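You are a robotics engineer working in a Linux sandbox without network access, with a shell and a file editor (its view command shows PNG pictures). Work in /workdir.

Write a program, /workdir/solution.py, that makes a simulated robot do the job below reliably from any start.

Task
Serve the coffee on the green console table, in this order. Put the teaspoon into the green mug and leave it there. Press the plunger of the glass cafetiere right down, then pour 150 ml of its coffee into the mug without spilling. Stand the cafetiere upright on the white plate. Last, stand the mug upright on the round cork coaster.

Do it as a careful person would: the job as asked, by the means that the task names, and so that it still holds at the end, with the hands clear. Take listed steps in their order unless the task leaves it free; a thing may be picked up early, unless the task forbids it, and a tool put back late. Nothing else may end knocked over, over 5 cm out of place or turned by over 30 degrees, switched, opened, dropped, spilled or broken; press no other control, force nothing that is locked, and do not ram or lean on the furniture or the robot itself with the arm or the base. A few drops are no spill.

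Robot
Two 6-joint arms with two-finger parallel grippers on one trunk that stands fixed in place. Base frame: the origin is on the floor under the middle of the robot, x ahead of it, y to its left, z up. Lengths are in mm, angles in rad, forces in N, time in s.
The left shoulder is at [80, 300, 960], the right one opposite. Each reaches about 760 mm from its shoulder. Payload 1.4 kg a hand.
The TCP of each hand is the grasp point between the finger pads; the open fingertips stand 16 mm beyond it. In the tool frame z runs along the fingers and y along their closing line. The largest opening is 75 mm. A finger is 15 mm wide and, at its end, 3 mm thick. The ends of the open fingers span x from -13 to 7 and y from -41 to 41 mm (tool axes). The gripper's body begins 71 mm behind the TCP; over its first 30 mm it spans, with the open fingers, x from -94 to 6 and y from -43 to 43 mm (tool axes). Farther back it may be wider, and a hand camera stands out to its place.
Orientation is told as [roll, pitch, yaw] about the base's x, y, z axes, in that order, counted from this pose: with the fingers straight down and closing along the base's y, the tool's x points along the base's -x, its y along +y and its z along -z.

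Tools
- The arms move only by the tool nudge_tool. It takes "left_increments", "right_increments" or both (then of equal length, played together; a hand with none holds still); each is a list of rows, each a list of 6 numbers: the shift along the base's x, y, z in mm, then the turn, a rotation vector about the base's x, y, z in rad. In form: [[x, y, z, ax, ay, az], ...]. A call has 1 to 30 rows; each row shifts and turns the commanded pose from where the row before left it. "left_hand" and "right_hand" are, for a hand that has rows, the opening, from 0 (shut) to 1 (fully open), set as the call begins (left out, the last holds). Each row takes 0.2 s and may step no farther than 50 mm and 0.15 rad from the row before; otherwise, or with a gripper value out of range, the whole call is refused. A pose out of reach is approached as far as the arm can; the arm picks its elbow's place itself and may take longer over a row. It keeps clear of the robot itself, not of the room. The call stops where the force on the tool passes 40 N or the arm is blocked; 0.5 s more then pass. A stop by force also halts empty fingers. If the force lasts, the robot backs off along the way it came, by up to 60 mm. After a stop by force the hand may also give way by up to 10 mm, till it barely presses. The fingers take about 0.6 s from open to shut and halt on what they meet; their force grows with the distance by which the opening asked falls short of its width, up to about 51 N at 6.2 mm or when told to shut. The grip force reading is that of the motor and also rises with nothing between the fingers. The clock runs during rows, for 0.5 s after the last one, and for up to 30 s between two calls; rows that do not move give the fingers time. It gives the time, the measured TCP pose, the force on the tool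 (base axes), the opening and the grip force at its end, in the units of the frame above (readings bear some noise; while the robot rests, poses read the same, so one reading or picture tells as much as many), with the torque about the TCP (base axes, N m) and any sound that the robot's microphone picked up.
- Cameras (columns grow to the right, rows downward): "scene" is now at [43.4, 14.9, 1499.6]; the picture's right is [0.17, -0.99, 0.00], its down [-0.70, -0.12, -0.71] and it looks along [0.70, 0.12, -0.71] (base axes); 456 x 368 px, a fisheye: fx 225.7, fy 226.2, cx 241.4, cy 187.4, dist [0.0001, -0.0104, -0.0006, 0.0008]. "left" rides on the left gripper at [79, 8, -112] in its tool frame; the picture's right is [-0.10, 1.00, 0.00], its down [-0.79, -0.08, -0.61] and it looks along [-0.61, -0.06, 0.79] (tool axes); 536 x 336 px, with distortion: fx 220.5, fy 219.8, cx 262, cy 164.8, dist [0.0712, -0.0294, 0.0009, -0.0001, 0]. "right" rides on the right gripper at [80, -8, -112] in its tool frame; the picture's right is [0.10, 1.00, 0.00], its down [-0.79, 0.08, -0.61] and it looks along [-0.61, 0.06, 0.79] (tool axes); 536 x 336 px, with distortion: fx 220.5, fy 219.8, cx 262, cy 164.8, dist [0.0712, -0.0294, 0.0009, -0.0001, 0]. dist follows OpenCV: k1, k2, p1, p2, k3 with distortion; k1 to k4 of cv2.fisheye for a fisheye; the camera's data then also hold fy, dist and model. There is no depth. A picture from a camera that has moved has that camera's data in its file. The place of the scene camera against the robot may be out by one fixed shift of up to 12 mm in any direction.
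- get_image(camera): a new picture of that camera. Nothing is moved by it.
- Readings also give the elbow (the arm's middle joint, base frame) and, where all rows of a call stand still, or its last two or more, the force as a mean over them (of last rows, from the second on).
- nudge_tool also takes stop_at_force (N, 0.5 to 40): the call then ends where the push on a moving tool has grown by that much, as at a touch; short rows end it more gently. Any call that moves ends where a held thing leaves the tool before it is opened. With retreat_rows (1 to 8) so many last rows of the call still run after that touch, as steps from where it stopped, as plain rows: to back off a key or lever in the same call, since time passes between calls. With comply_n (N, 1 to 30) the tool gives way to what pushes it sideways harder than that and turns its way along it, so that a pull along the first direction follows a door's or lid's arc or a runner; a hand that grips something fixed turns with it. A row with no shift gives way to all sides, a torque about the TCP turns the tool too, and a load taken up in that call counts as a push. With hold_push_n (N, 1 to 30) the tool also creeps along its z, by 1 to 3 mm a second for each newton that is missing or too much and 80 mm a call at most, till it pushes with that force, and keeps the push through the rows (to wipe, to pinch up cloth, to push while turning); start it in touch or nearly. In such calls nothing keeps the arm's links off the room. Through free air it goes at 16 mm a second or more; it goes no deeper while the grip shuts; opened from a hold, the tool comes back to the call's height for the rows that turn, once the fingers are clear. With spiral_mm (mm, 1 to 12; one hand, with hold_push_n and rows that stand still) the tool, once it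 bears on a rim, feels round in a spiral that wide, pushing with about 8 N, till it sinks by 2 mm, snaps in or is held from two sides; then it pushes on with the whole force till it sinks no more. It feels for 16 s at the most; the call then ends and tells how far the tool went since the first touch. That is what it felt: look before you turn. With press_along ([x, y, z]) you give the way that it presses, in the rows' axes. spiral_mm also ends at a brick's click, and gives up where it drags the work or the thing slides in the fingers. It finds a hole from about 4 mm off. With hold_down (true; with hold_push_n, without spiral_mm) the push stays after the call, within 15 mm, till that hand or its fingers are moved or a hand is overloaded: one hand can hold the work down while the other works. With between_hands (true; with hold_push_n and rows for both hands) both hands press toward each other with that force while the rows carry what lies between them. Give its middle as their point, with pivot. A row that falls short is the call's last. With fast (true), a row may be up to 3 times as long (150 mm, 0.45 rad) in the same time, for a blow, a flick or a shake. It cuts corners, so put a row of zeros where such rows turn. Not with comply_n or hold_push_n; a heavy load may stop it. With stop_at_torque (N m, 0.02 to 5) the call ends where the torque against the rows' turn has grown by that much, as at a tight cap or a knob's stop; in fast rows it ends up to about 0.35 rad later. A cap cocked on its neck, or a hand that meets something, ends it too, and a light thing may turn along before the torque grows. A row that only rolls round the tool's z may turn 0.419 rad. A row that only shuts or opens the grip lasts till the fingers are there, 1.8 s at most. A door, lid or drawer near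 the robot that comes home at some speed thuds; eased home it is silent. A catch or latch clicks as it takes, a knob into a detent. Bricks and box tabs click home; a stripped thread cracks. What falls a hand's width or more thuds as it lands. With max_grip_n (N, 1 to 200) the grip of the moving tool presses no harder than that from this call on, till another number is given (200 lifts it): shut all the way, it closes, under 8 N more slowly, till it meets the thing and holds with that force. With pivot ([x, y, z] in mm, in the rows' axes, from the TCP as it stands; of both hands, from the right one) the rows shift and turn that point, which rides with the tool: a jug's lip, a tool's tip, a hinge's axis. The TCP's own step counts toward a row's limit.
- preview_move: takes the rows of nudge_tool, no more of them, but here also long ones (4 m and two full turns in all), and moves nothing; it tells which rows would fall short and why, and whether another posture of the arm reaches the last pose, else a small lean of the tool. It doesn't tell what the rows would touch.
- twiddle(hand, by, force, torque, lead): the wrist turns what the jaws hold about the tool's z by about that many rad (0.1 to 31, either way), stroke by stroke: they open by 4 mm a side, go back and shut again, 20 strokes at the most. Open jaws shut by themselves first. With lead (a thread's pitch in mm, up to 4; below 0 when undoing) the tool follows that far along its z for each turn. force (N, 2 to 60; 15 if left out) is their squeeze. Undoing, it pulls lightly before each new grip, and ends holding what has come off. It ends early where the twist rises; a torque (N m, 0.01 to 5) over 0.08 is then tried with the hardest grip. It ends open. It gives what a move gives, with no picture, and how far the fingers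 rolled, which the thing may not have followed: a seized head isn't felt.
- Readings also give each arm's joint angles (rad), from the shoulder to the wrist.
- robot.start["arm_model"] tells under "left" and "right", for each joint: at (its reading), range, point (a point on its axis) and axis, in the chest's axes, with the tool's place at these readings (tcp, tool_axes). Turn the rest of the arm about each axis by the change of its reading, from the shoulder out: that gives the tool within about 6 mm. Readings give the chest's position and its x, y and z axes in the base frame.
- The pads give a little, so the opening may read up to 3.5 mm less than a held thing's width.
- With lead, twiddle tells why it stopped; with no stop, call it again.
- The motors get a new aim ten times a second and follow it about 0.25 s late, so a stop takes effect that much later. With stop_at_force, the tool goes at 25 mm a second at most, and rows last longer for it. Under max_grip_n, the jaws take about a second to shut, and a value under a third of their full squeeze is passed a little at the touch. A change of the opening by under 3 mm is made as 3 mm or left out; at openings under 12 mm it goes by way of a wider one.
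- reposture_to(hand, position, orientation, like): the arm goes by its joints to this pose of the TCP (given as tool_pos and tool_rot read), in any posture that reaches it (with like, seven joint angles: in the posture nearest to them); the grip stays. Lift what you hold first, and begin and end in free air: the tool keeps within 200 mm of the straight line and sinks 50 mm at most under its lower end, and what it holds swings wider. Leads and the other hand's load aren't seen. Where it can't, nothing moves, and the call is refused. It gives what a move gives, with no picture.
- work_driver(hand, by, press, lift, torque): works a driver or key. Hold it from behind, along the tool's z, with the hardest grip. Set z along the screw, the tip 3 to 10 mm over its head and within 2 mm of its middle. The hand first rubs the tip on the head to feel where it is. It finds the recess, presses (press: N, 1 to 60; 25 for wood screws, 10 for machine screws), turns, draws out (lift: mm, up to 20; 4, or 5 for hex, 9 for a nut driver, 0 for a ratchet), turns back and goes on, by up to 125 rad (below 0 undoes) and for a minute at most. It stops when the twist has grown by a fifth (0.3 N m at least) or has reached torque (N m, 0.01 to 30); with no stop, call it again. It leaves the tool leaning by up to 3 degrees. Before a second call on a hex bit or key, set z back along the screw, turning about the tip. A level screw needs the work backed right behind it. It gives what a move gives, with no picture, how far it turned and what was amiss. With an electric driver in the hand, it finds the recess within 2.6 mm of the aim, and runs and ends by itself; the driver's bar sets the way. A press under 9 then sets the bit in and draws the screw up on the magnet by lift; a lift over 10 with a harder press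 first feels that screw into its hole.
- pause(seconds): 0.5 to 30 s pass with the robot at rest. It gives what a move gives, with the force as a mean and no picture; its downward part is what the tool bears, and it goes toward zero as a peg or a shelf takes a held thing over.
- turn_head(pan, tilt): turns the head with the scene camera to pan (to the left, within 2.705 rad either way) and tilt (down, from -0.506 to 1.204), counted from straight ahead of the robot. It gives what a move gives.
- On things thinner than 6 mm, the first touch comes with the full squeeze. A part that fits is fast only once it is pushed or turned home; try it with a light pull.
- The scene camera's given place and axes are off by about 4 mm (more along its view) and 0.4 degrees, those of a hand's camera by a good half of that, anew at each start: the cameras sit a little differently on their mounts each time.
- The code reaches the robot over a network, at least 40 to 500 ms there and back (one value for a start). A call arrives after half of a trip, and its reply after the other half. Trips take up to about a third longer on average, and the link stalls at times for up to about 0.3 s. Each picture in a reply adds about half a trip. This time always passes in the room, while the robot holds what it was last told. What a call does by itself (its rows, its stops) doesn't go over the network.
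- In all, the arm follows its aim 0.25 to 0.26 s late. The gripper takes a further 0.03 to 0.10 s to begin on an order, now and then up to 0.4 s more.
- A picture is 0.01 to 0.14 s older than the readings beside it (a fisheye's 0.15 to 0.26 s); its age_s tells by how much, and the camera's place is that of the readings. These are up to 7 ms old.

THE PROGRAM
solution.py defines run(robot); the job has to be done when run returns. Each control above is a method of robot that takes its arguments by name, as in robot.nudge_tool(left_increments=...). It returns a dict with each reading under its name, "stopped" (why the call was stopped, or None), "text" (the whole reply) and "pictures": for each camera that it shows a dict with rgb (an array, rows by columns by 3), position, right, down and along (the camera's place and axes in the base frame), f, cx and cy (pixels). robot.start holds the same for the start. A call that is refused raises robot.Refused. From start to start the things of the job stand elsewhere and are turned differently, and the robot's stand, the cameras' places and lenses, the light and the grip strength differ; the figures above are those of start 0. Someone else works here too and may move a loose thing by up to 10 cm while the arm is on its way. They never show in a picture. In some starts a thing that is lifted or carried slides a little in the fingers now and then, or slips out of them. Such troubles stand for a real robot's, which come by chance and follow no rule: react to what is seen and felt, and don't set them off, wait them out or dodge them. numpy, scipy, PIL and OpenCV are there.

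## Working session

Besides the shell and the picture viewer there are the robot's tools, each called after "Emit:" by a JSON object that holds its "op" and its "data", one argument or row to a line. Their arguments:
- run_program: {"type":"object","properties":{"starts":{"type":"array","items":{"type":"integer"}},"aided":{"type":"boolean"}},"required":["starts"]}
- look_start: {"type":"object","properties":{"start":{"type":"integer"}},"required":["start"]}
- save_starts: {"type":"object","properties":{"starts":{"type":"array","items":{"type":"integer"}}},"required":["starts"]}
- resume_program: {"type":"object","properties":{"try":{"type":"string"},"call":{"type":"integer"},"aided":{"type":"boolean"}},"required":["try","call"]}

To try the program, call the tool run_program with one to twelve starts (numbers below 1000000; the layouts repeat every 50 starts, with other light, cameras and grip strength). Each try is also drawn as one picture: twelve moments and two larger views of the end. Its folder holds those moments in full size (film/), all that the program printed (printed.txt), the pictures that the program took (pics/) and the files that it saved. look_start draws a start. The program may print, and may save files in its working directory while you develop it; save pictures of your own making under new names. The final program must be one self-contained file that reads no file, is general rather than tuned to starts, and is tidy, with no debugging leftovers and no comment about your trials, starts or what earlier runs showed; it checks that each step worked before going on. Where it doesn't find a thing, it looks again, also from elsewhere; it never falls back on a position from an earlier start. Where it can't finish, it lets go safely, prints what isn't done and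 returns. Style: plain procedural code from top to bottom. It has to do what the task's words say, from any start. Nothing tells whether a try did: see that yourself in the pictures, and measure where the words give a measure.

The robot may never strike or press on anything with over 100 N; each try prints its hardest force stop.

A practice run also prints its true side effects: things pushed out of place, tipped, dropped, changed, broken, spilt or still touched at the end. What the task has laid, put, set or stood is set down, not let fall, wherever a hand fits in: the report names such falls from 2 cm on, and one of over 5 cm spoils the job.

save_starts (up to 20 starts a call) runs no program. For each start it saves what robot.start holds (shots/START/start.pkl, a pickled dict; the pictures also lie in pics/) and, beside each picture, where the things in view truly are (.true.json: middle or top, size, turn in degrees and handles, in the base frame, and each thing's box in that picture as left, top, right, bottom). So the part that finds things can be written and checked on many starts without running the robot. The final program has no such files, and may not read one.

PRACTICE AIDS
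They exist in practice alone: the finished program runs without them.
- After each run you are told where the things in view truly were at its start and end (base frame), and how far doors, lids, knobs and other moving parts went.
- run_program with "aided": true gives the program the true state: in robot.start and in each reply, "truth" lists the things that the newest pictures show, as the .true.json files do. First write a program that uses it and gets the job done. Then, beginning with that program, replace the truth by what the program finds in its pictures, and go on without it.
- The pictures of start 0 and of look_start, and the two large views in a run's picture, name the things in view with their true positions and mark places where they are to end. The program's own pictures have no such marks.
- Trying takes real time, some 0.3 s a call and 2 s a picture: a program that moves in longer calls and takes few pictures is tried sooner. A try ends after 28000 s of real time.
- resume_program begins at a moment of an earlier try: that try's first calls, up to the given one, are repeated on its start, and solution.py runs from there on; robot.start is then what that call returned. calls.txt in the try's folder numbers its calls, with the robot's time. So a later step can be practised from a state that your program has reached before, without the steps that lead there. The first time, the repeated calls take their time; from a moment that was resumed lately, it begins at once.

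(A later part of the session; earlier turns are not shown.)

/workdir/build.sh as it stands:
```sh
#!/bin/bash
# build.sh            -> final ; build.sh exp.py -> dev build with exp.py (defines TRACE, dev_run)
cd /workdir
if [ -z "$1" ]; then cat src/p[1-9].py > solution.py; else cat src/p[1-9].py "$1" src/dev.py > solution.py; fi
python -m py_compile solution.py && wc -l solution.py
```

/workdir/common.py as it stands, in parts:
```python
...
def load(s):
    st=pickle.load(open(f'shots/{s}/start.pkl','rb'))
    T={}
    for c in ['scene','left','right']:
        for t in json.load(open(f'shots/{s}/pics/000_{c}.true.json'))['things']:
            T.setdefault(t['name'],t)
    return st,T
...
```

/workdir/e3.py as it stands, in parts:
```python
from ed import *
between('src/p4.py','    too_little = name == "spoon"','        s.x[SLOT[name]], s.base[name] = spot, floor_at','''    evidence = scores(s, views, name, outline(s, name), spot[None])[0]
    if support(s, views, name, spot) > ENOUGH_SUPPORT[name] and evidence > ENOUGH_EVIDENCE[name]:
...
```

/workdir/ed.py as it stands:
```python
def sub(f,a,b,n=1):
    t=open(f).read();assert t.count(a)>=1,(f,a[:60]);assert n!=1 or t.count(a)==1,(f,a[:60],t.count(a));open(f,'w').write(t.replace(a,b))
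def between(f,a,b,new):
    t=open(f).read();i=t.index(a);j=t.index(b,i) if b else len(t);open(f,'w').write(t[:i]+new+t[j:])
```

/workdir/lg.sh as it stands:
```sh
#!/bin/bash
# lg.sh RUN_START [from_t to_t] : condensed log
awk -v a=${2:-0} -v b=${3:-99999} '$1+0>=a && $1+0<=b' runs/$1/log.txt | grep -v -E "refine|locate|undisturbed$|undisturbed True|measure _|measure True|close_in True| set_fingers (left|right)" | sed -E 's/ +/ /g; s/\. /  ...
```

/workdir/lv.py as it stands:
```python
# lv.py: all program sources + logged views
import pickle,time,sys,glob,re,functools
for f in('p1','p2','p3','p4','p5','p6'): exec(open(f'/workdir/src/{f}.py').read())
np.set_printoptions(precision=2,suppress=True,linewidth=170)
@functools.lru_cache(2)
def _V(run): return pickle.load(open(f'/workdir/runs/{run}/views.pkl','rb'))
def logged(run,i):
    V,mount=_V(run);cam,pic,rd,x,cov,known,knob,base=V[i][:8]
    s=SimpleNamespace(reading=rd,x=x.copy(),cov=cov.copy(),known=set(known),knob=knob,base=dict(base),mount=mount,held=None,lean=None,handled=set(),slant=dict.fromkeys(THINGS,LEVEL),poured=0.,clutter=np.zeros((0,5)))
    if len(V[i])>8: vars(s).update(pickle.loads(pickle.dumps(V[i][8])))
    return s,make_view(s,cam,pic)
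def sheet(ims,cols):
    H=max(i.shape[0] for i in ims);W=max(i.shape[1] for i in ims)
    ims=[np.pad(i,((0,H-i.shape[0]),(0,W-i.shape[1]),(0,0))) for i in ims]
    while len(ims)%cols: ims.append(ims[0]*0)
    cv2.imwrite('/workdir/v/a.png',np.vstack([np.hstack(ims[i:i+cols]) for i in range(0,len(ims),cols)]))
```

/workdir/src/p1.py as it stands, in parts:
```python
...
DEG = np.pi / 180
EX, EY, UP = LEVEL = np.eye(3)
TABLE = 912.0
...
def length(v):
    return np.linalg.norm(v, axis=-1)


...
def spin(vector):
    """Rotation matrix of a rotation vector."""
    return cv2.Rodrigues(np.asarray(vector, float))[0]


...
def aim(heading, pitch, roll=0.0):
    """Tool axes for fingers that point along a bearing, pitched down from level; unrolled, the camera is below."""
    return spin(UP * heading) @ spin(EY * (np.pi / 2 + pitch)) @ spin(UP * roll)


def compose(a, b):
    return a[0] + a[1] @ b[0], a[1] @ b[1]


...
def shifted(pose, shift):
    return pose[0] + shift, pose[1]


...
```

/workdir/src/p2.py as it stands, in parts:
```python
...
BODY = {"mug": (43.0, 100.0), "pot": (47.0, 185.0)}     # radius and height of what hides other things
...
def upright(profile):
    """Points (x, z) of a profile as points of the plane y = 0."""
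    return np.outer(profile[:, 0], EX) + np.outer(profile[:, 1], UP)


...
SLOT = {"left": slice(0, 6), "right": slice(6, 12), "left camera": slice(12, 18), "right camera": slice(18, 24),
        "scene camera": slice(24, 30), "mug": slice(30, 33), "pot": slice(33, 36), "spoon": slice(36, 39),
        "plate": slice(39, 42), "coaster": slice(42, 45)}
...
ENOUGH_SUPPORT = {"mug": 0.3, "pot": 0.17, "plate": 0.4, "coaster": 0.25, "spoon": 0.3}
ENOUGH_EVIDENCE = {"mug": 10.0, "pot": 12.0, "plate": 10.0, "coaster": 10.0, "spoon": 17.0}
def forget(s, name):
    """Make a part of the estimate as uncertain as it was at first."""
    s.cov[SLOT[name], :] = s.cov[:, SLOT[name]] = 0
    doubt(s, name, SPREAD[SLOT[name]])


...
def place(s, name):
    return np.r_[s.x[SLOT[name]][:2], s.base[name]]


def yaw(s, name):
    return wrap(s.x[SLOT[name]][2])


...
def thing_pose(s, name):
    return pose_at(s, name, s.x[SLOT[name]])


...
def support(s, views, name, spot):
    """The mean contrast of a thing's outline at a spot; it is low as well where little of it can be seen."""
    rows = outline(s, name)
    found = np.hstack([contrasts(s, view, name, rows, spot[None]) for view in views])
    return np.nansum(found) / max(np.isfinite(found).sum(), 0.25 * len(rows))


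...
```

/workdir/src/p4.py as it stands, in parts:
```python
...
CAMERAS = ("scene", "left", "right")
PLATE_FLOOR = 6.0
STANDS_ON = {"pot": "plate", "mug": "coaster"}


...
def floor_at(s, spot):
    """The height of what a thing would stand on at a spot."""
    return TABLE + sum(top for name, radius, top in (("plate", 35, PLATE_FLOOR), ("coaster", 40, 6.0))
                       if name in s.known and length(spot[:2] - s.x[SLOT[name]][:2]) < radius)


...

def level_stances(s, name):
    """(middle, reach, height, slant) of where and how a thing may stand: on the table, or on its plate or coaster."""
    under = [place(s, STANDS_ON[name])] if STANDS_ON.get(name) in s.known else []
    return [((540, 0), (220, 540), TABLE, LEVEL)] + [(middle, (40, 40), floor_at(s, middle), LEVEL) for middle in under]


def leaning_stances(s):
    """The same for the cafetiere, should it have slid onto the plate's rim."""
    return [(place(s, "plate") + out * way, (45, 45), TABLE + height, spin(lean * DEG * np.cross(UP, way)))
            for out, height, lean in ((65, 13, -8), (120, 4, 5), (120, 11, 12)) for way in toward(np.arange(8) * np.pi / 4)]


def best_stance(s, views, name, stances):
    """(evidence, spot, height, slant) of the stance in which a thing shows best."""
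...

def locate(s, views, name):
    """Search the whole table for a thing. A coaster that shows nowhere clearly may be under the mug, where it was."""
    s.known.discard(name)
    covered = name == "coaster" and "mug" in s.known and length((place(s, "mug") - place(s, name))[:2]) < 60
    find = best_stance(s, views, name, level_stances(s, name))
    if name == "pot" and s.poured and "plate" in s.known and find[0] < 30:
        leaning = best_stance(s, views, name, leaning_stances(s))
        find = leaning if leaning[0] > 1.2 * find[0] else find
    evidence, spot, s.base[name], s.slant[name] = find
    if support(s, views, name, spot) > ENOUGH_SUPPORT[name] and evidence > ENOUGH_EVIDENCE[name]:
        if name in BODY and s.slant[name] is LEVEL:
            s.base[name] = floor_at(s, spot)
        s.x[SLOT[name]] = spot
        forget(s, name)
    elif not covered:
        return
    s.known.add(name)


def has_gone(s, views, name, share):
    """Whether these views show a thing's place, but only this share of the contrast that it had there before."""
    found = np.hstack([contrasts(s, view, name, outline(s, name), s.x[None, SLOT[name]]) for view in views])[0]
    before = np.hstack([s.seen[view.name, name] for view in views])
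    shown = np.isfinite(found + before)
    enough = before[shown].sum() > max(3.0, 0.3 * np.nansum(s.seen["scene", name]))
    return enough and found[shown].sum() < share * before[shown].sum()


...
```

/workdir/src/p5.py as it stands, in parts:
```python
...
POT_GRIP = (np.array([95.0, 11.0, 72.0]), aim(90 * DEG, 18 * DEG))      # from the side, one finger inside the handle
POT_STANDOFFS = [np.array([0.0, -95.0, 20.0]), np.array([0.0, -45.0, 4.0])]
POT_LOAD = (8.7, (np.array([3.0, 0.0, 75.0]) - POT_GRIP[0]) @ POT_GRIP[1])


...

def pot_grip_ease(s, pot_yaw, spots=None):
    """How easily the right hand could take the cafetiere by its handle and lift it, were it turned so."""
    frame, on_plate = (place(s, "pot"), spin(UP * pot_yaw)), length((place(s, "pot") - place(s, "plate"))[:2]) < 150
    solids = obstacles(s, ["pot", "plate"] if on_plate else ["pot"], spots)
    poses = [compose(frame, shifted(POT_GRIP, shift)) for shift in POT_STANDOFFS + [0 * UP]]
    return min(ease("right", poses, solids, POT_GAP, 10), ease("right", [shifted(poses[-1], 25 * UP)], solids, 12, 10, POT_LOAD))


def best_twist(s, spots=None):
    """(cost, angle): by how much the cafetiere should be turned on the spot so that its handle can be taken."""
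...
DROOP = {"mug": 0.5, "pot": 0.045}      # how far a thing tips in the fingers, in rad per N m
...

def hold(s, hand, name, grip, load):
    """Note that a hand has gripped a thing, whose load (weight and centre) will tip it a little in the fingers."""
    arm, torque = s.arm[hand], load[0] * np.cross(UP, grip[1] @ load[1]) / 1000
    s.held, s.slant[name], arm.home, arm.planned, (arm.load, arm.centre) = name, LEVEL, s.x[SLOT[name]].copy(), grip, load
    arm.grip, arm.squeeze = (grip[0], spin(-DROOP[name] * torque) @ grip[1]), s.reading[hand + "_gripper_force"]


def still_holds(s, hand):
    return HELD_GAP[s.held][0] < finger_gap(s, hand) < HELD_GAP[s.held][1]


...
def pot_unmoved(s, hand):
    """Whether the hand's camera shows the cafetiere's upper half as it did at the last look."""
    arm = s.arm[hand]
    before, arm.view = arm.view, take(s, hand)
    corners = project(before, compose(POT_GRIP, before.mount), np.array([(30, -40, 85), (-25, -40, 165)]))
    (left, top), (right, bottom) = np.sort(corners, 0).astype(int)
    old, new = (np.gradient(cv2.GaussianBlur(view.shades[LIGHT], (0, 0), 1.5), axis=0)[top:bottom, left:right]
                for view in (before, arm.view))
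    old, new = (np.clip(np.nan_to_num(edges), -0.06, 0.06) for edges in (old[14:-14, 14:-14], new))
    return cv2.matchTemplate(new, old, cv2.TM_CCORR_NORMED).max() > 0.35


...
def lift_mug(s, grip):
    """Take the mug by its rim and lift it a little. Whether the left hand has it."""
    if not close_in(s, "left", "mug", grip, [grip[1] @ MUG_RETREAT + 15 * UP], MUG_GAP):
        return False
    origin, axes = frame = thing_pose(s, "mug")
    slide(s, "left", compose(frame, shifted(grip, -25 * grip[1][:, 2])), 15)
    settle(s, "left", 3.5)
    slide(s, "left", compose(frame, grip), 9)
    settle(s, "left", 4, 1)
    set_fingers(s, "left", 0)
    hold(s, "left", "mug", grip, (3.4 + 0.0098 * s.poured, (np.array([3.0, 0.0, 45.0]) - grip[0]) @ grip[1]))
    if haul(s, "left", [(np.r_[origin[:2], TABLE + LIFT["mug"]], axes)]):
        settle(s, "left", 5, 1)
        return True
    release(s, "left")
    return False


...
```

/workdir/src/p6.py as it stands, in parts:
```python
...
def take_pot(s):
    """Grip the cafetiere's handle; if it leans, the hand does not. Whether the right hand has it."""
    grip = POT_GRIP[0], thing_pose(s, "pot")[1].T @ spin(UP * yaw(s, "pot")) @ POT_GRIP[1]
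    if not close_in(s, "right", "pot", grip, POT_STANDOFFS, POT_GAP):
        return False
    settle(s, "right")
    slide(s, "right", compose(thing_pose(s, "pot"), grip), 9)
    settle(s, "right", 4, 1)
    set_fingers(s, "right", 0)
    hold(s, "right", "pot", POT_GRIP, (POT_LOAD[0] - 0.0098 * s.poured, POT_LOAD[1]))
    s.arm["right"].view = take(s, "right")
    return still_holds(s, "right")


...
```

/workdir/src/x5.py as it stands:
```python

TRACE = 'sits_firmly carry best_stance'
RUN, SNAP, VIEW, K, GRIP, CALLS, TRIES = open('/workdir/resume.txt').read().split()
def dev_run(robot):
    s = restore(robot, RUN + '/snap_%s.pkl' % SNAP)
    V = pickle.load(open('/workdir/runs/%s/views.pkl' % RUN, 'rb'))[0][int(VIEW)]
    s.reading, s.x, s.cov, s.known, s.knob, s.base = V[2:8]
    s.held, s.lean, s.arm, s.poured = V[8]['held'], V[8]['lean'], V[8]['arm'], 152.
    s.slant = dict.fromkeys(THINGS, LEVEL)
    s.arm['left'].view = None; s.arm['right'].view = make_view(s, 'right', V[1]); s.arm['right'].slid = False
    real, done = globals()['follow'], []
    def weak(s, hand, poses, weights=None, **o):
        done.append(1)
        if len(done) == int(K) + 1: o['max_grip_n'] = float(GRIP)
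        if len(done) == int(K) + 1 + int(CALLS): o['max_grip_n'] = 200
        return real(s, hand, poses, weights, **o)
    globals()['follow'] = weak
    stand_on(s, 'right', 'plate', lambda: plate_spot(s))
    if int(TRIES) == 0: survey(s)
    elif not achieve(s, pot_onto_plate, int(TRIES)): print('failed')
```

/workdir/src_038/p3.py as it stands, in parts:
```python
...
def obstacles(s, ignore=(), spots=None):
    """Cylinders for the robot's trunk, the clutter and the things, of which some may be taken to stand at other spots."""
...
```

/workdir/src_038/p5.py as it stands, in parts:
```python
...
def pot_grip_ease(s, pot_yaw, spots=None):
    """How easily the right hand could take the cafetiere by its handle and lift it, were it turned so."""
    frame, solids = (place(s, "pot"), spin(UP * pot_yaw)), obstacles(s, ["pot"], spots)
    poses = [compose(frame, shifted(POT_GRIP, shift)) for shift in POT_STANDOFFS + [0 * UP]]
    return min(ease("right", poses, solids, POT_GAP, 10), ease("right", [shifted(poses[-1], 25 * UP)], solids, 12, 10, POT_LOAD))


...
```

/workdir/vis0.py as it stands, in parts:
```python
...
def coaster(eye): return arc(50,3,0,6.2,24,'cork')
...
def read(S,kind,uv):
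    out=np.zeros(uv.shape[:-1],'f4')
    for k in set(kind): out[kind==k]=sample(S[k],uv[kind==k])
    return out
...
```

```bash
cd /workdir && W=170 ./lg.sh 045_start137 318 600 | grep -v "travel\|pic \|sits_firmly right" | head -70
```

```text
 326.4  l 13 <[320 270 1170] h-12 p40 r-0> err [0.9 0.5 0.6] [0.3 -0.4 0.1] lag 6 F [-0.6,-0.5,-3.6] gap 0.0 35.5 w0.0 
 329.7  r 13 <[320 -270 1170] h12 p40 r0> err [-2.2 -1.1 0.6] [0.3 -0.4 -0.1] lag 7 F [0.2,-1.4,-1.4] gap 0.0 34.4 w0.0 
 331.0 best_stance _ plate _
 331.0 -> best_stance (8.33,[492 -270 -0],912.00,_)
 331.0 best_stance _ plate _
 331.0 -> best_stance (6.81,[480 -277 -0.1],912.00,_)
 336.5  l 13 <[310 410 1100] h-25 p38 r-0> err [-0.4 0.6 -1.7] [-0.2 0.2 0.1] lag 3 F [0.8,0.7,1.9] gap 0.0 35.8 w0.0 
 340.0  r 13 <[310 -410 1100] h25 p38 r0> err [-2.3 -0.6 -1.7] [0.1 0.3 -0.2] lag 4 F [-0.3,1.7,-1.4] gap 0.0 34.4 w0.0 
 341.4 best_stance _ plate _
 341.4 -> best_stance (7.36,[492 -270 -0.1],912.00,_)
 341.4 best_stance _ plate _
 341.4 -> best_stance (9.29,[490 -223 0],912.00,_)
 341.4 AT coaster [599.3 357 2.3] mug [426.8 137 116.1] pot [486 -156.7 -64.5] knob 209.0 lean -111 ml 152
 341.4 SNAP 1 calls 25
 345.4 best_stance _ plate _
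 345.4 -> best_stance (7.61,[490 -270 -0.1],912.00,_)
 345.4 best_stance _ plate _
 345.4 -> best_stance (8.38,[492 -230 -0],912.00,_)
 350.8  l 13 <[320 270 1170] h-12 p40 r-0> err [-1 2.6 1.7] [0.2 -0.5 0.2] lag 6 F [1.4,-0.2,2.2] gap 0.0 35.5 w0.0 
 354.3  r 14 <[320 -270 1170] h12 p40 r0> err [-2 -0.7 2.6] [0.2 -0.6 -0.3] lag 5 F [0.6,-1.8,-3.4] gap 0.0 35.0 w0.0 
 355.5 best_stance _ plate _
 355.5 -> best_stance (8.28,[492 -272 -0.1],912.00,_)
 355.5 best_stance _ plate _
 355.5 -> best_stance (5.44,[485 -250 0],912.00,_)
 361.3  l 13 <[310 410 1100] h-25 p38 r-0> err [-0.6 0.6 -1.2] [-0 -0 0.3] lag 4 F [0.7,-1.3,2.0] gap 0.0 35.4 w0.0 
 364.7  r 13 <[310 -410 1100] h25 p38 r0> err [-2.4 -0.8 -1.9] [0.3 0.2 -0.3] lag 4 F [0.9,1.7,1.2] gap 0.0 34.7 w0.0 
 366.1 best_stance _ plate _
 366.1 -> best_stance (6.88,[492 -272 -0.1],912.00,_)
 366.1 best_stance _ plate _
 366.1 -> best_stance (8.92,[490 -227 0],912.00,_)
 366.1 AT coaster [599.9 358.2 2.4] mug [427.6 137.9 115.9] pot [487.4 -157.8 -63.3] knob 209.0 lean -111 ml 152
 366.1 SNAP 2 calls 41
 366.1 AT coaster [599.9 358.2 2.4] mug [427.6 137.9 115.9] pot [487.4 -157.8 -63.3] knob 209.0 lean -111 ml 152
```

View /workdir/runs/045_start137/film.png

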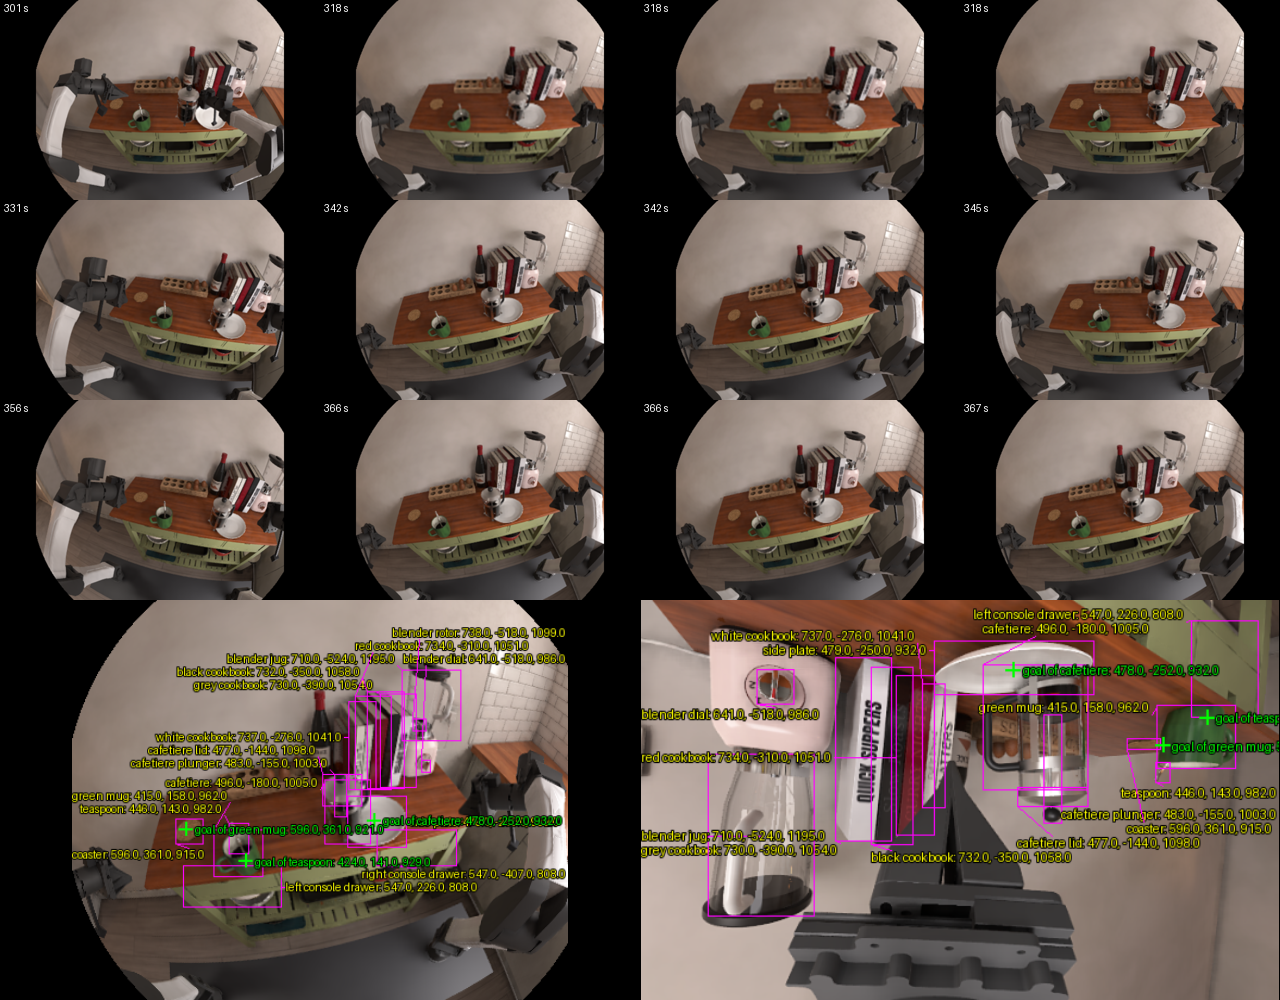

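```bash
cd /workdir && W=190 ./lg.sh 045_start137 303 318 | grep -v "pic " | head -30; grep -il "spare" shots/*/*.json shots/*/pics/*.json 2>/dev/null | head -5; grep -ih -o '.\{0,10\}spare plate.\{0,200\}' shots/37/pics/*.json shots/37/*.json 2>/dev/null | head -3; cat runs/045_start137/printed.txt | tail -3
```

```text
 303.6  r 3 <[523 -197 1026] h38 p18 r2> err [-0.3 -2.1 -1.2] [0.2 0.7 -0.4] lag 53 F [-5.9,1.3,-7.6] gap 11.5 51.8 w7.7 
 303.6 sits_firmly right
 303.6 LIKE 0.86 [0 0]
 303.6 -> sits_firmly True
 305.8  r 3 <[537 -220 1026] h46 p18 r2> err [-2.5 0.6 2] [1.7 1.3 0.6] lag 40 F [-6.9,1.8,-7.7] gap 23.5 7.8 w7.7 
 305.8 -> carry False
 305.8 release right
 305.8 let_go right 41.00 [10.3 -0 -96.5]
 306.7  r 1 <[537 -220 1026] h46 p18 r2> err [-2.1 -1.7 -7.2] [-0.4 1.3 0] lag 9 F [3.4,-3.1,2.0] gap 11.5 52.1 w0.0 
 308.1 -> set_fingers 40.70
 310.1  r 7 <[472 -288 1046] h46 p18 r2> err [-0.3 -1.4 -1] [0.3 0.4 -0.4] lag 2 F [3.5,0.1,0.4] gap 40.7 0.1 w0.0 
 310.1 travel left <[310 410 1100] h-25 p38 r0> gap=0
 314.2  l 17 <[310 410 1100] h-25 p38 r-0> err [0.2 -0.4 -0.6] [-0 0.1 0.1] lag 4 F [3.1,1.9,3.1] gap 0.0 36.0 w0.0 
 314.2 travel right <[310 -410 1100] h25 p38 r-0> gap=0
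 317.5  r 13 <[310 -410 1100] h25 p38 r0> err [-1.3 -1.7 2.2] [0 -0.2 -0.1] lag 2 F [2.1,-0.6,1.1] gap 0.0 34.7 w0.0 
 317.5 best_stance _ plate _
 317.5 -> best_stance (5.91,[492 -270 -0.1],912.00,_)
 317.5 best_stance _ pot _
 317.5 -> best_stance (17.79,[485 -160 -1.1],912.00,_)
 317.5 best_stance _ plate _
 317.5 -> best_stance (9.15,[487 -273 0],912.00,_)
 317.5 travel left <[320 270 1170] h-12 p40 r0>
failed
```

```bash
cd /workdir && export OMP_NUM_THREADS=1 OPENBLAS_NUM_THREADS=1 && cat > e.py <<'EOF'
from ed import *
between('src/p4.py', 'def level_stances', 'def leaning_stances', '''def level_stances(s, name):
    """(middle, reach, height, slant) of where and how a thing may stand: on the table, or on its plate or coaster."""
    return [((540, 0), (220, 540), TABLE, LEVEL)] + [(place(s, mat), (40, 40), TABLE + MAT_TOP, LEVEL)
                                                     for mat in MATS if MATS[mat] == name and ("scene", mat) in s.seen]


''')
between('src/p4.py', 'def locate', 'def has_gone', '''def overlaps(s, mat):
    return length((place(s, MATS[mat]) - place(s, mat))[:2]) < {"plate": 150, "coaster": 60}[mat]


def locate(s, views, name):
    """Search the whole table for a thing. A plate or coaster that shows nowhere clearly may be covered where it just was."""
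    s.known.discard(name)
    find = best_stance(s, views, name, level_stances(s, name))
    if name == "pot" and s.poured and find[0] < 30:
        leaning = best_stance(s, views, name, leaning_stances(s))
        find = leaning if leaning[0] > 1.2 * find[0] else find
    evidence, spot, s.base[name], s.slant[name] = find
    if support(s, views, name, spot) > ENOUGH_SUPPORT[name] and evidence > ENOUGH_EVIDENCE[name]:
        if name in BODY and s.slant[name] is LEVEL:
            s.base[name] = floor_at(s, spot)
        s.x[SLOT[name]] = spot
        forget(s, name)
    elif not (name in MATS and ("scene", name) in s.seen and overlaps(s, name)):
        return
    s.known.add(name)


''')
sub('src/p4.py', '''PLATE_FLOOR = 6.0
STANDS_ON = {"pot": "plate", "mug": "coaster"}
''', '''MATS = {"plate": "pot", "coaster": "mug"}       # and what is to stand on them
MAT_TOP = 6.0
''')
sub('src/p4.py', '''    return TABLE + sum(top for name, radius, top in (("plate", 35, PLATE_FLOOR), ("coaster", 40, 6.0))
                       if name in s.known and length(spot[:2] - s.x[SLOT[name]][:2]) < radius)
''', '''    return TABLE + MAT_TOP * any(length(spot[:2] - place(s, mat)[:2]) < 38 for mat in s.known.intersection(MATS))
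''')
sub('src/p5.py', '''    frame, on_plate = (place(s, "pot"), spin(UP * pot_yaw)), length((place(s, "pot") - place(s, "plate"))[:2]) < 150
    solids = obstacles(s, ["pot", "plate"] if on_plate else ["pot"], spots)
''', '''    frame = place(s, "pot"), spin(UP * pot_yaw)
    solids = obstacles(s, ["pot", "plate"] if overlaps(s, "plate") else ["pot"], spots)
''')
EOF
PYTHONPATH=/workdir python e.py; grep -n PLATE_FLOOR src/*.py sim.py; ./build.sh src/x5.py; echo "038_start137 6 82 2 1 1 4" > resume.txt
```

```text
2024 solution.py
```

Emit:
{"op": "resume_program", "data": {
  "try": "038_start137",
  "call": 182
}}

```text
start 137: the program ran to its end; ended at 378 s after 51 calls; force stops 0; side effects: spare plate was pushed out of place; picture: runs/046_start137/film.png
truly, at the start (base frame, mm): teaspoon middle [435.0, 230.0, 919.0], turned 68.0 degrees; green mug middle [562.0, 143.0, 962.0], turned 125.0 degrees; cafetiere plunger middle [520.0, 0.0, 1115.0], slid to 0.2 (shut 0.0, open 118.0); cafetiere middle [520.0, -28.0, 996.0], turned -90.0 degrees; side plate middle [482.0, -262.0, 922.0], turned -99.0 degrees; coaster middle [596.0, 361.0, 915.0], turned 156.0 degrees; left console drawer middle [547.0, 226.0, 808.0], slid to 0.0 (shut 0.0, open 270.0); fork middle [598.0, 227.0, 798.0], turned -180.0 degrees; middle console drawer middle [547.0, -90.0, 808.0], slid to 0.0 (shut 0.0, open 270.0); right console drawer middle [547.0, -407.0, 808.0], slid to 0.0 (shut 0.0, open 270.0); cafetiere lid middle [520.0, 0.0, 1094.0], turned -90.0 degrees; colander middle [590.0, 245.0, 604.0], turned -145.0 degrees; mixing bowl middle [590.0, 245.0, 578.0], turned -180.0 degrees; blender dial middle [641.0, -518.0, 986.0], turned to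 0.0 degrees (shut 0.0, open 90.0)
truly, at the end (base frame, mm): teaspoon middle [446.0, 143.0, 982.0], turned -159.0 degrees; green mug middle [415.0, 158.0, 962.0], turned 117.0 degrees; cafetiere plunger middle [527.0, -114.0, 1000.0], slid to 117.9 (shut 0.0, open 118.0); cafetiere middle [540.0, -138.0, 999.0], turned -62.0 degrees; side plate middle [530.0, -229.0, 927.0], turned -101.0 degrees; coaster middle [596.0, 361.0, 915.0], turned 156.0 degrees; cafetiere lid middle [526.0, -109.0, 1096.0], turned -62.0 degrees; egg middle [735.0, -8.0, 968.0], turned 180.0 degrees; egg middle [735.0, 47.0, 968.0], turned 180.0 degrees; middle console drawer middle [547.0, -90.0, 808.0], slid to 0.0 (shut 0.0, open 270.0); cream cookbook middle [738.0, -249.0, 1039.0], turned -180.0 degrees; wine bottle middle [785.0, -155.0, 1072.0], turned -130.0 degrees; wine cap middle [785.0, -155.0, 1222.0], turned -130.0 degrees; recipe notebook middle [757.0, -222.0, 1014.0], turned -180.0 degrees; white cookbook middle [737.0, -276.0, 1041.0], turned -180.0 degrees; egg middle [789.0, -63.0, 968.0], turned -180.0 degrees
truly, parts that move: cafetiere plunger slides from 0 (shut) to 118 (open) mm: 0.2 at the start, 0.2 to 118 on the way, 117.9 at the end; left console drawer slides from 0 (shut) to 270 (open) mm: 0 at the start, 0 to 0 on the way, 0 at the end; middle console drawer slides from 0 (shut) to 270 (open) mm: 0 at the start, 0 to 0 on the way, 0 at the end; right console drawer slides from 0 (shut) to 270 (open) mm: 0 at the start, 0 to 0 on the way, 0 at the end; blender dial turns from 0 (shut) to 90 (open) degrees: 0 at the start, 0 to 0 on the way, 0 at the end; blender rotor turns from 0 (shut) to 360 (open) degrees: -0 at the start, -0 to -0 on the way,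 -0 at the end
failed
```

```bash
cd /workdir && W=150 ./lg.sh 046_start137 310 600 | grep -v "travel\|pic \|sits_firmly right\|1100\]\|sits_firmly True\|best_stance _" | head -70
```

```text
 310.1  r 7 <[472 -288 1046] h46 p18 r2> err [-0.5 -1.9 -0.9] [0.3 0.2 -0.1] lag 2 F [3.8,-0.8,0.1] gap 40.7 0.1 w0.0 
 317.6 -> best_stance (12.54,[487 -270 0.1],912.00,_)
 317.6 -> best_stance (51.92,[505 -142 -1.1],912.00,_)
 317.6 AT coaster [599.6 355.4 2.2] mug [427 136.7 116.2] plate [485.3 -264.5 3.9] pot [504.9 -141.8 -60.3] knob 209.0 lean -111 ml 152
 317.6 SNAP 1 calls 13
 317.6 pot_onto_plate
 317.6 take_pot
 317.6 close_in right pot <[95 11 72] h90 p18 r0> _ 41.00
 327.2  r 19 <[479 -266 1004] h30 p18 r-0> err [-2.4 -0.1 -2.1] [0 0.1 -0.1] lag 4 F [-2.4,0.1,0.9] gap 41.2 0.1 w0.0 
 329.7  r 4 <[525 -242 988] h31 p18 r-0> err [-4.4 -7.9 -5.3] [-0.5 1.4 -1.6] lag 14 F [-6.8,-2.3,-1.7] gap 41.2 0.1 w0.0 
 331.8  r 1 <[525 -242 988] h31 p18 r-0> err [-2.9 -1.9 -5.6] [-0.2 1.2 -0.1] lag 19 F [-9.8,-3.0,-1.6] gap 41.2 0.0 w0.0 
 332.5  r 1 <[525 -242 988] h31 p18 r-0> err [-0.9 0.5 -2.1] [-0.1 0.8 0] lag 19 F [-2.4,-4.4,0.7] gap 41.2 0.1 w0.0 
 334.3  r 6 <[566 -216 984] h32 p18 r-0> err [-1.1 -0.7 -3.3] [-0.2 0.7 -0.5] lag 17 F [-6.8,-3.3,-0.8] gap 41.2 0.1 w0.0 
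 335.9 -> set_fingers 0.00
 335.9 -> take_pot False
 335.9 release right
 335.9 let_go right 41.00 [10.3 -0 -96.5]
 336.9  r 1 <[566 -216 984] h32 p18 r-0> err [-0.7 -0.4 -2] [-0 0.3 -0.2] lag 19 F [-9.3,-3.1,-0.6] gap 0.0 28.3 w0.0 
 338.4 -> set_fingers 40.90
 340.4  r 7 <[485 -267 1004] h32 p18 r-0> err [2.7 6.8 6.1] [0.4 -1.5 1.2] lag 1 F [6.5,0.7,0.0] gap 40.9 0.1 w0.0 
 340.4 -> pot_onto_plate False
 344.8 -> best_stance (29.77,[428 137 2.1],912.00,_)
 344.8 -> best_stance (9.98,[540 -245 -0],912.00,_)
 344.8 -> best_stance (79.32,[428 135 2.1],912.00,_)
 344.8 -> best_stance (40.18,[525 -122 -0.6],912.00,_)
 344.8 AT coaster [599.7 355.5 2.3] mug [427.4 134.5 118.6] plate [485.4 -265.2 3.9] pot [524.7 -120.1 -30.3] knob 209.0 lean -111 ml 152
 344.8 SNAP 2 calls 33
 344.8 pot_onto_plate
 344.8 -> pot_onto_plate False
 344.8 AT coaster [599.8 355.3 2.3] mug [427.2 134.5 117.6] plate [485.6 -265.3 3.9] pot [524.3 -120.2 -30] knob 209.0 lean -111 ml 152
 344.8 SNAP 3 calls 36
 344.8 pot_onto_plate
 344.8 -> pot_onto_plate False
 344.8 AT coaster [599.8 355 2.4] mug [427 134.6 117.3] plate [485.7 -265.5 3.9] pot [524.2 -120.5 -30] knob 209.0 lean -111 ml 152
 344.8 SNAP 4 calls 39
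 344.8 pot_onto_plate
 344.8 twist_pot -0.52
 344.8 take_knob left 204.00 -0.39 0.14
 344.8 close_in left pot <[0 0 206] h8 p8 r0> _ 52.00
 366.6  l 31 <[460 -94 1128] h-22 p8 r0> err [-0.9 1.7 2] [-0.1 0.1 0.1] lag 5 F [-3.2,4.4,-0.1] gap 51.5 0.2 w0.0 
 368.9  l 5 <[525 -120 1118] h-22 p8 r0> err [-0.6 1.7 3.4] [0.1 -0.1 0.1] lag 6 F [-5.7,7.1,-3.4] gap 51.5 0.1 w0.0 
 369.6  l 1 <[525 -120 1118] h-22 p8 r0> err [0.3 1 1.4] [-0.2 -0.2 0.1] lag 11 F [0.0,0.3,2.5] gap 51.5 0.1 w0.0 
 371.2 -> set_fingers 24.60
 371.2 -> take_knob True
 373.4  l 8 <[525 -120 1117] h-52 p8 r0> err [4.3 4.5 -0.8] [0.2 -0.6 1.6] lag 6 F [-7.0,5.8,-5.6] gap 24.6 52.0 w0.0 
 373.4 let_go left 52.00 [0 0 -70]
 374.2  l 1 <[525 -120 1117] h-52 p8 r0> err [4.5 3.7 -1] [0.3 -0.4 1.5] lag 11 F [-8.6,8.7,-3.5] gap 24.6 51.5 w0.0 
 376.5 -> set_fingers 51.50
 378.1  l 5 <[482 -65 1127] h-52 p8 r0> err [1.4 -0.8 -4.7] [0.1 0.3 -0] lag 5 F [5.5,-5.3,2.5] gap 51.5 0.1 w0.0 
 378.1 -> pot_onto_plate False
 378.1 AT coaster [600 354.9 2.4] mug [427.2 134.6 117.3] plate [485.8 -265.5 3.9] pot [524.7 -119.8 -60] knob 209.0 lean -111 ml 152
```

```bash
cd /workdir && export OMP_NUM_THREADS=1 OPENBLAS_NUM_THREADS=1 && cat > e.py <<'EOF'
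from ed import *
sub('src/p5.py', '''POT_STANDOFFS = [np.array([0.0, -95.0, 20.0]), np.array([0.0, -45.0, 4.0])]
POT_LOAD = (8.7, (np.array([3.0, 0.0, 75.0]) - POT_GRIP[0]) @ POT_GRIP[1])
''', '''STEEP_POT_GRIP = (np.array([95.0, 3.0, 72.0]), aim(90 * DEG, 27 * DEG))     # keeps the hand's camera above the plate
POT_STANDOFFS = [np.array([0.0, -95.0, 20.0]), np.array([0.0, -45.0, 4.0])]
POT_CENTRE = np.array([3.0, 0.0, 75.0])
POT_LOAD = (8.7, (POT_CENTRE - POT_GRIP[0]) @ POT_GRIP[1])
''')
sub('src/p5.py', '''def pot_grip_ease(s, pot_yaw, spots=None):''', '''def pot_grip(s):
    return STEEP_POT_GRIP if overlaps(s, "plate") else POT_GRIP


def pot_grip_ease(s, pot_yaw, spots=None):''')
sub('src/p5.py', '''    frame = place(s, "pot"), spin(UP * pot_yaw)
    solids = obstacles(s, ["pot", "plate"] if overlaps(s, "plate") else ["pot"], spots)
    poses = [compose(frame, shifted(POT_GRIP, shift))''', '''    frame, solids = (place(s, "pot"), spin(UP * pot_yaw)), obstacles(s, ["pot"], spots)
    poses = [compose(frame, shifted(pot_grip(s), shift))''')
between('src/p5.py', 'def hold(', 'def still_holds', '''def hold(s, hand, name, grip, weight, centre):
    """Note that a hand has gripped a thing, whose weight (at a centre in its frame) will tip it a little in the fingers."""
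    arm, torque = s.arm[hand], weight * np.cross(UP, centre - grip[0]) / 1000
    s.held, s.slant[name], arm.home, arm.planned = name, LEVEL, s.x[SLOT[name]].copy(), grip
    arm.load, arm.centre = weight, (centre - grip[0]) @ grip[1]
    arm.grip, arm.squeeze = (grip[0], spin(-DROOP[name] * torque) @ grip[1]), s.reading[hand + "_gripper_force"]


''')
sub('src/p5.py', 'compose(POT_GRIP, before.mount)', 'compose(arm.planned, before.mount)')
sub('src/p5.py', '''grip, (3.4 + 0.0098 * s.poured, (np.array([3.0, 0.0, 45.0]) - grip[0]) @ grip[1]))''', '''grip, 3.4 + 0.0098 * s.poured, np.array([3.0, 0.0, 45.0]))''')
sub('src/p6.py', '''    grip = POT_GRIP[0], thing_pose(s, "pot")[1].T @ spin(UP * yaw(s, "pot")) @ POT_GRIP[1]
''', '''    upright = pot_grip(s)
    grip = upright[0], thing_pose(s, "pot")[1].T @ spin(UP * yaw(s, "pot")) @ upright[1]
''')
sub('src/p6.py', '''"pot", POT_GRIP, (POT_LOAD[0] - 0.0098 * s.poured, POT_LOAD[1]))''', '''"pot", upright, POT_LOAD[0] - 0.0098 * s.poured, POT_CENTRE)''')
sub('src/p6.py', '''shifted(POT_GRIP, shift))
                 for lift''', '''shifted(s.arm["right"].planned, shift))
                 for lift''')
sub('src/p6.py', "upright = pot_grip(s)\n    grip = upright[0], thing_pose(s, \"pot\")[1].T @ spin(UP * yaw(s, \"pot\")) @ upright[1]", "level = pot_grip(s)\n    grip = level[0], thing_pose(s, \"pot\")[1].T @ spin(UP * yaw(s, \"pot\")) @ level[1]")
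sub('src/p6.py', '"pot", upright, POT', '"pot", level, POT')
EOF
PYTHONPATH=/workdir python e.py; ./build.sh src/x5.py; cat > t42.py <<'EOF'
exec(open('lv.py').read())
s=SimpleNamespace(**pickle.load(open('runs/046_start137/snap_1.pkl','rb')))
print(pot_grip(s)[0], pot_grip_ease(s,yaw(s,'pot')), best_twist(s))
s.known.discard('plate'); print(pot_grip_ease(s,yaw(s,'pot')))
EOF
python t42.py
```

```text
2031 solution.py
[95.  3. 72.] 1.0 (0.0, 0.0)
1.0
```

Emit:
{"op": "resume_program", "data": {
  "try": "038_start137",
  "call": 182
}}

```text
start 137: the program ran to its end; ended at 356 s after 48 calls; force stops 0; side effects: none; picture: runs/047_start137/film.png
truly, at the start (base frame, mm): teaspoon middle [435.0, 230.0, 919.0], turned 68.0 degrees; green mug middle [562.0, 143.0, 962.0], turned 125.0 degrees; cafetiere plunger middle [520.0, 0.0, 1115.0], slid to 0.2 (shut 0.0, open 118.0); cafetiere middle [520.0, -28.0, 996.0], turned -90.0 degrees; side plate middle [482.0, -262.0, 922.0], turned -99.0 degrees; coaster middle [596.0, 361.0, 915.0], turned 156.0 degrees; left console drawer middle [547.0, 226.0, 808.0], slid to 0.0 (shut 0.0, open 270.0); fork middle [598.0, 227.0, 798.0], turned -180.0 degrees; middle console drawer middle [547.0, -90.0, 808.0], slid to 0.0 (shut 0.0, open 270.0); right console drawer middle [547.0, -407.0, 808.0], slid to 0.0 (shut 0.0, open 270.0); cafetiere lid middle [520.0, 0.0, 1094.0], turned -90.0 degrees; colander middle [590.0, 245.0, 604.0], turned -145.0 degrees; mixing bowl middle [590.0, 245.0, 578.0], turned -180.0 degrees; blender dial middle [641.0, -518.0, 986.0], turned to 0.0 degrees (shut 0.0, open 90.0)
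truly, at the end (base frame, mm): teaspoon middle [446.0, 143.0, 982.0], turned -159.0 degrees; green mug middle [415.0, 158.0, 962.0], turned 117.0 degrees; cafetiere plunger middle [476.0, -264.0, 1004.0], slid to 118.0 (shut 0.0, open 118.0); cafetiere middle [499.0, -279.0, 1002.0], turned -33.0 degrees; side plate middle [476.0, -258.0, 922.0], turned -107.0 degrees; coaster middle [596.0, 361.0, 915.0], turned 156.0 degrees; cafetiere lid middle [476.0, -264.0, 1100.0], turned -33.0 degrees; blender dial middle [641.0, -518.0, 986.0], turned to 0.0 degrees (shut 0.0, open 90.0); right console drawer middle [547.0, -407.0, 808.0], slid to 0.0 (shut 0.0, open 270.0); left console drawer middle [547.0, 226.0, 808.0], slid to 0.0 (shut 0.0, open 270.0); grey cookbook middle [730.0, -390.0, 1054.0], turned -180.0 degrees; black cookbook middle [732.0, -350.0, 1058.0], turned -180.0 degrees; red cookbook middle [734.0, -310.0, 1051.0], turned -180.0 degrees; blender jug middle [710.0, -524.0, 1195.0], turned -168.0 degrees; blender rotor middle [738.0, -518.0, 1099.0], turned to -0.0 degrees (shut 0.0, open 360.0)
truly, parts that move: cafetiere plunger slides from 0 (shut) to 118 (open) mm: 0.2 at the start, 0.2 to 118 on the way, 118 at the end; left console drawer slides from 0 (shut) to 270 (open) mm: 0 at the start, 0 to 0 on the way, 0 at the end; middle console drawer slides from 0 (shut) to 270 (open) mm: 0 at the start, 0 to 0 on the way, 0 at the end; right console drawer slides from 0 (shut) to 270 (open) mm: 0 at the start, 0 to 0 on the way, 0 at the end; blender dial turns from 0 (shut) to 90 (open) degrees: 0 at the start, 0 to 0 on the way, 0 at the end; blender rotor turns from 0 (shut) to 360 (open) degrees: -0 at the start, -0 to -0 on the way, -0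 at the end
```

```bash
cd /workdir && W=150 ./lg.sh 047_start137 310 600 | grep -v "travel\|pic \|sits_firmly right\|1100\]\|sits_firmly True\|best_stance _" | head -60
```

```text
 317.3 -> best_stance (13.01,[480 -270 0.1],912.00,_)
 317.3 -> best_stance (38.81,[490 -148 -0.6],912.00,_)
 317.3 AT coaster [599.4 355.5 2.2] mug [427 136.5 116.4] plate [477.4 -263.3 3.9] pot [489.5 -148.8 -35.5] knob 209.0 lean -111 ml 152
 317.3 SNAP 1 calls 13
 317.3 pot_onto_plate
 317.3 take_pot
 317.3 close_in right pot <[95 3 72] h90 p27 r0> _ 41.00
 327.6  r 13 <[513 -279 1004] h54 p27 r-0> err [0.4 -0.5 0.5] [0.2 -0.2 -0.2] lag 4 F [-5.3,0.4,-0.4] gap 41.4 0.1 w0.0 
 329.9  r 4 <[535 -242 988] h51 p27 r-0> err [-1.9 -0.9 -0.8] [0.1 0.1 -0.2] lag 6 F [2.4,-2.3,2.6] gap 41.4 0.0 w0.0 
 331.8  r 1 <[535 -242 988] h51 p27 r-0> err [-2 -0.7 -1.5] [0.2 0.4 -0] lag 5 F [-4.5,1.0,-1.6] gap 41.4 0.1 w0.0 
 332.6  r 1 <[535 -242 988] h51 p27 r-0> err [-0.7 0.5 -0.1] [0.1 0.2 -0.1] lag 4 F [-4.3,0.0,-0.8] gap 41.4 0.1 w0.0 
 334.1  r 5 <[562 -208 984] h50 p27 r0> err [0.1 -1.2 -0.4] [-0.1 0.2 -0.4] lag 7 F [-6.1,-0.9,-1.5] gap 41.4 0.0 w0.0 
 335.7 -> set_fingers 12.20
 335.7 -> take_pot True
 335.7 stand_on right plate _
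 335.7 carry right [473.6 -260.5 -0.7] 42.00
 337.5  r 5 <[562 -208 1026] h51 p27 r2> err [-0.8 0.5 -7.2] [0.1 1.1 -0.3] lag 56 F [0.2,-0.3,-10.5] gap 12.0 51.9 w7.2 
 337.5 LIKE 0.74 [-6 2]
 339.1  r 4 <[558 -240 1026] h51 p27 r2> err [-1.6 -0.1 -7.3] [-0.3 1.2 -0.4] lag 53 F [-2.4,1.8,-10.6] gap 12.0 51.7 w7.2 
 339.1 LIKE 0.88 [0 1]
 340.6  r 4 <[554 -272 1026] h51 p27 r2> err [-2.7 1.2 -7] [-0.2 0.8 -0.5] lag 42 F [-4.6,0.8,-9.8] gap 12.0 52.0 w7.2 
 340.6 LIKE 0.81 [0 1]
 342.2  r 4 <[550 -303 1026] h51 p27 r2> err [-3.1 0.2 -4.1] [-0.1 0.5 -0.6] lag 38 F [-6.0,3.3,-10.1] gap 12.0 51.8 w7.2 
 342.2 LIKE 0.85 [0 1]
 343.3  r 2 <[548 -319 1026] h51 p27 r2> err [-3.4 -1.1 -2.9] [-0.1 0.6 -0.5] lag 37 F [-0.6,2.7,-8.7] gap 12.0 51.7 w7.2 
 343.3 LIKE 0.97 [0 1]
 344.2  r 1 <[548 -319 1026] h51 p27 r2> err [-0.1 1.6 0.1] [0.1 0.2 0.4] lag 37 F [-5.6,3.2,-10.4] gap 12.0 52.4 w7.6 
 344.2 -> carry True
 344.2 has_moved plate
 344.2 -> has_moved False
 344.2 set_down right [473.6 -260.5 -0.7]
 347.8  r 12 <[548 -319 990] h50 p27 r0> err [1.3 0.7 2.2] [0.9 0.1 -0.1] lag 3 F [4.3,-2.4,2.1] gap 12.0 52.7 w0.0 
 347.8 release right
 347.8 let_go right 41.00 [10.3 -0 -96.5]
 348.6  r 1 <[548 -319 990] h50 p27 r0> err [1.2 0.8 2.2] [0.9 0.3 -0] lag 4 F [4.6,-3.2,0.1] gap 12.0 51.7 w0.0 
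 350.4 -> set_fingers 40.70
 352.4  r 7 <[490 -389 1025] h50 p27 r0> err [0.8 -0.6 -2.1] [-0.1 0.1 -0] lag 9 F [1.8,0.4,-1.7] gap 40.9 0.0 w0.0 
 352.4 -> pot_onto_plate False
 356.1 -> best_stance (64.62,[477 -270 -0.6],912.00,_)
 356.1 AT coaster [599.4 355.4 2.3] mug [427.3 136.2 116.3] plate [476.5 -264.3 3.8] pot [476.3 -270.4 -32.5] knob 209.0 lean -111 ml 152
 356.1 SNAP 2 calls 48
 356.1 pot_onto_plate
 356.1 -> pot_onto_plate True
 356.1 AT coaster [599.4 355.4 2.3] mug [427.3 136.2 116.3] plate [476.5 -264.3 3.8] pot [476.3 -270.4 -32.5] knob 209.0 lean -111 ml 152
```

```bash
cd /workdir && echo "038_start137 6 82 3 1 1 4" > resume.txt
```

```text
(no output)
```

Emit:
{"op": "resume_program", "data": {
  "try": "038_start137",
  "call": 182
}}

```text
start 137: the program ran to its end; ended at 380 s after 47 calls; force stops 0; side effects: none; picture: runs/048_start137/film.png
truly, at the start (base frame, mm): teaspoon middle [435.0, 230.0, 919.0], turned 68.0 degrees; green mug middle [562.0, 143.0, 962.0], turned 125.0 degrees; cafetiere plunger middle [520.0, 0.0, 1115.0], slid to 0.2 (shut 0.0, open 118.0); cafetiere middle [520.0, -28.0, 996.0], turned -90.0 degrees; side plate middle [482.0, -262.0, 922.0], turned -99.0 degrees; coaster middle [596.0, 361.0, 915.0], turned 156.0 degrees; left console drawer middle [547.0, 226.0, 808.0], slid to 0.0 (shut 0.0, open 270.0); fork middle [598.0, 227.0, 798.0], turned -180.0 degrees; middle console drawer middle [547.0, -90.0, 808.0], slid to 0.0 (shut 0.0, open 270.0); right console drawer middle [547.0, -407.0, 808.0], slid to 0.0 (shut 0.0, open 270.0); cafetiere lid middle [520.0, 0.0, 1094.0], turned -90.0 degrees; colander middle [590.0, 245.0, 604.0], turned -145.0 degrees; mixing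 bowl middle [590.0, 245.0, 578.0], turned -180.0 degrees; blender dial middle [641.0, -518.0, 986.0], turned to 0.0 degrees (shut 0.0, open 90.0)
truly, at the end (base frame, mm): teaspoon middle [446.0, 143.0, 982.0], turned -159.0 degrees; green mug middle [415.0, 158.0, 962.0], turned 117.0 degrees; cafetiere plunger middle [476.0, -277.0, 1006.0], slid to 118.0 (shut 0.0, open 118.0); cafetiere middle [502.0, -287.0, 1004.0], turned -20.0 degrees; side plate middle [482.0, -261.0, 922.0], turned -99.0 degrees; coaster middle [596.0, 361.0, 915.0], turned 156.0 degrees; cafetiere lid middle [478.0, -273.0, 1102.0], turned -21.0 degrees; blender dial middle [641.0, -518.0, 986.0], turned to 0.0 degrees (shut 0.0, open 90.0); right console drawer middle [547.0, -407.0, 808.0], slid to 0.0 (shut 0.0, open 270.0); left console drawer middle [547.0, 226.0, 808.0], slid to 0.0 (shut 0.0, open 270.0); grey cookbook middle [730.0, -390.0, 1054.0], turned -180.0 degrees; black cookbook middle [732.0, -350.0, 1058.0], turned -180.0 degrees; blender jug middle [710.0, -524.0, 1195.0], turned -168.0 degrees; red cookbook middle [734.0, -310.0, 1051.0], turned -180.0 degrees; blender rotor middle [738.0, -518.0, 1099.0], turned to -0.0 degrees (shut 0.0, open 360.0)
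truly, parts that move: cafetiere plunger slides from 0 (shut) to 118 (open) mm: 0.2 at the start, 0.2 to 118 on the way, 118 at the end; left console drawer slides from 0 (shut) to 270 (open) mm: 0 at the start, 0 to 0 on the way, 0 at the end; middle console drawer slides from 0 (shut) to 270 (open) mm: 0 at the start, 0 to 0 on the way, 0 at the end; right console drawer slides from 0 (shut) to 270 (open) mm: 0 at the start, 0 to 0 on the way, 0 at the end; blender dial turns from 0 (shut) to 90 (open) degrees: 0 at the start, 0 to 0 on the way, 0 at the end; blender rotor turns from 0 (shut) to 360 (open) degrees: -0 at the start, -0 to -0 on the way, -0 at the end
```

```bash
cd /workdir && cat > e.py <<'EOF'
from ed import *
sub('src/x5.py', """        if len(done) == int(K) + 1: o['max_grip_n'] = float(GRIP)
""", """        if len(done) == int(K) + 1 and int(CALLS) == 0:
            real(s, hand, poses, weights, max_grip_n=float(GRIP)); return real(s, hand, poses[-1:] * 2, max_grip_n=200)
        if len(done) == int(K) + 1: o['max_grip_n'] = float(GRIP)
""")
EOF
PYTHONPATH=/workdir python e.py; ./build.sh src/x5.py; echo "038_start137 6 82 2 1 0 4" > resume.txt
```

```text
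2033 solution.py
```

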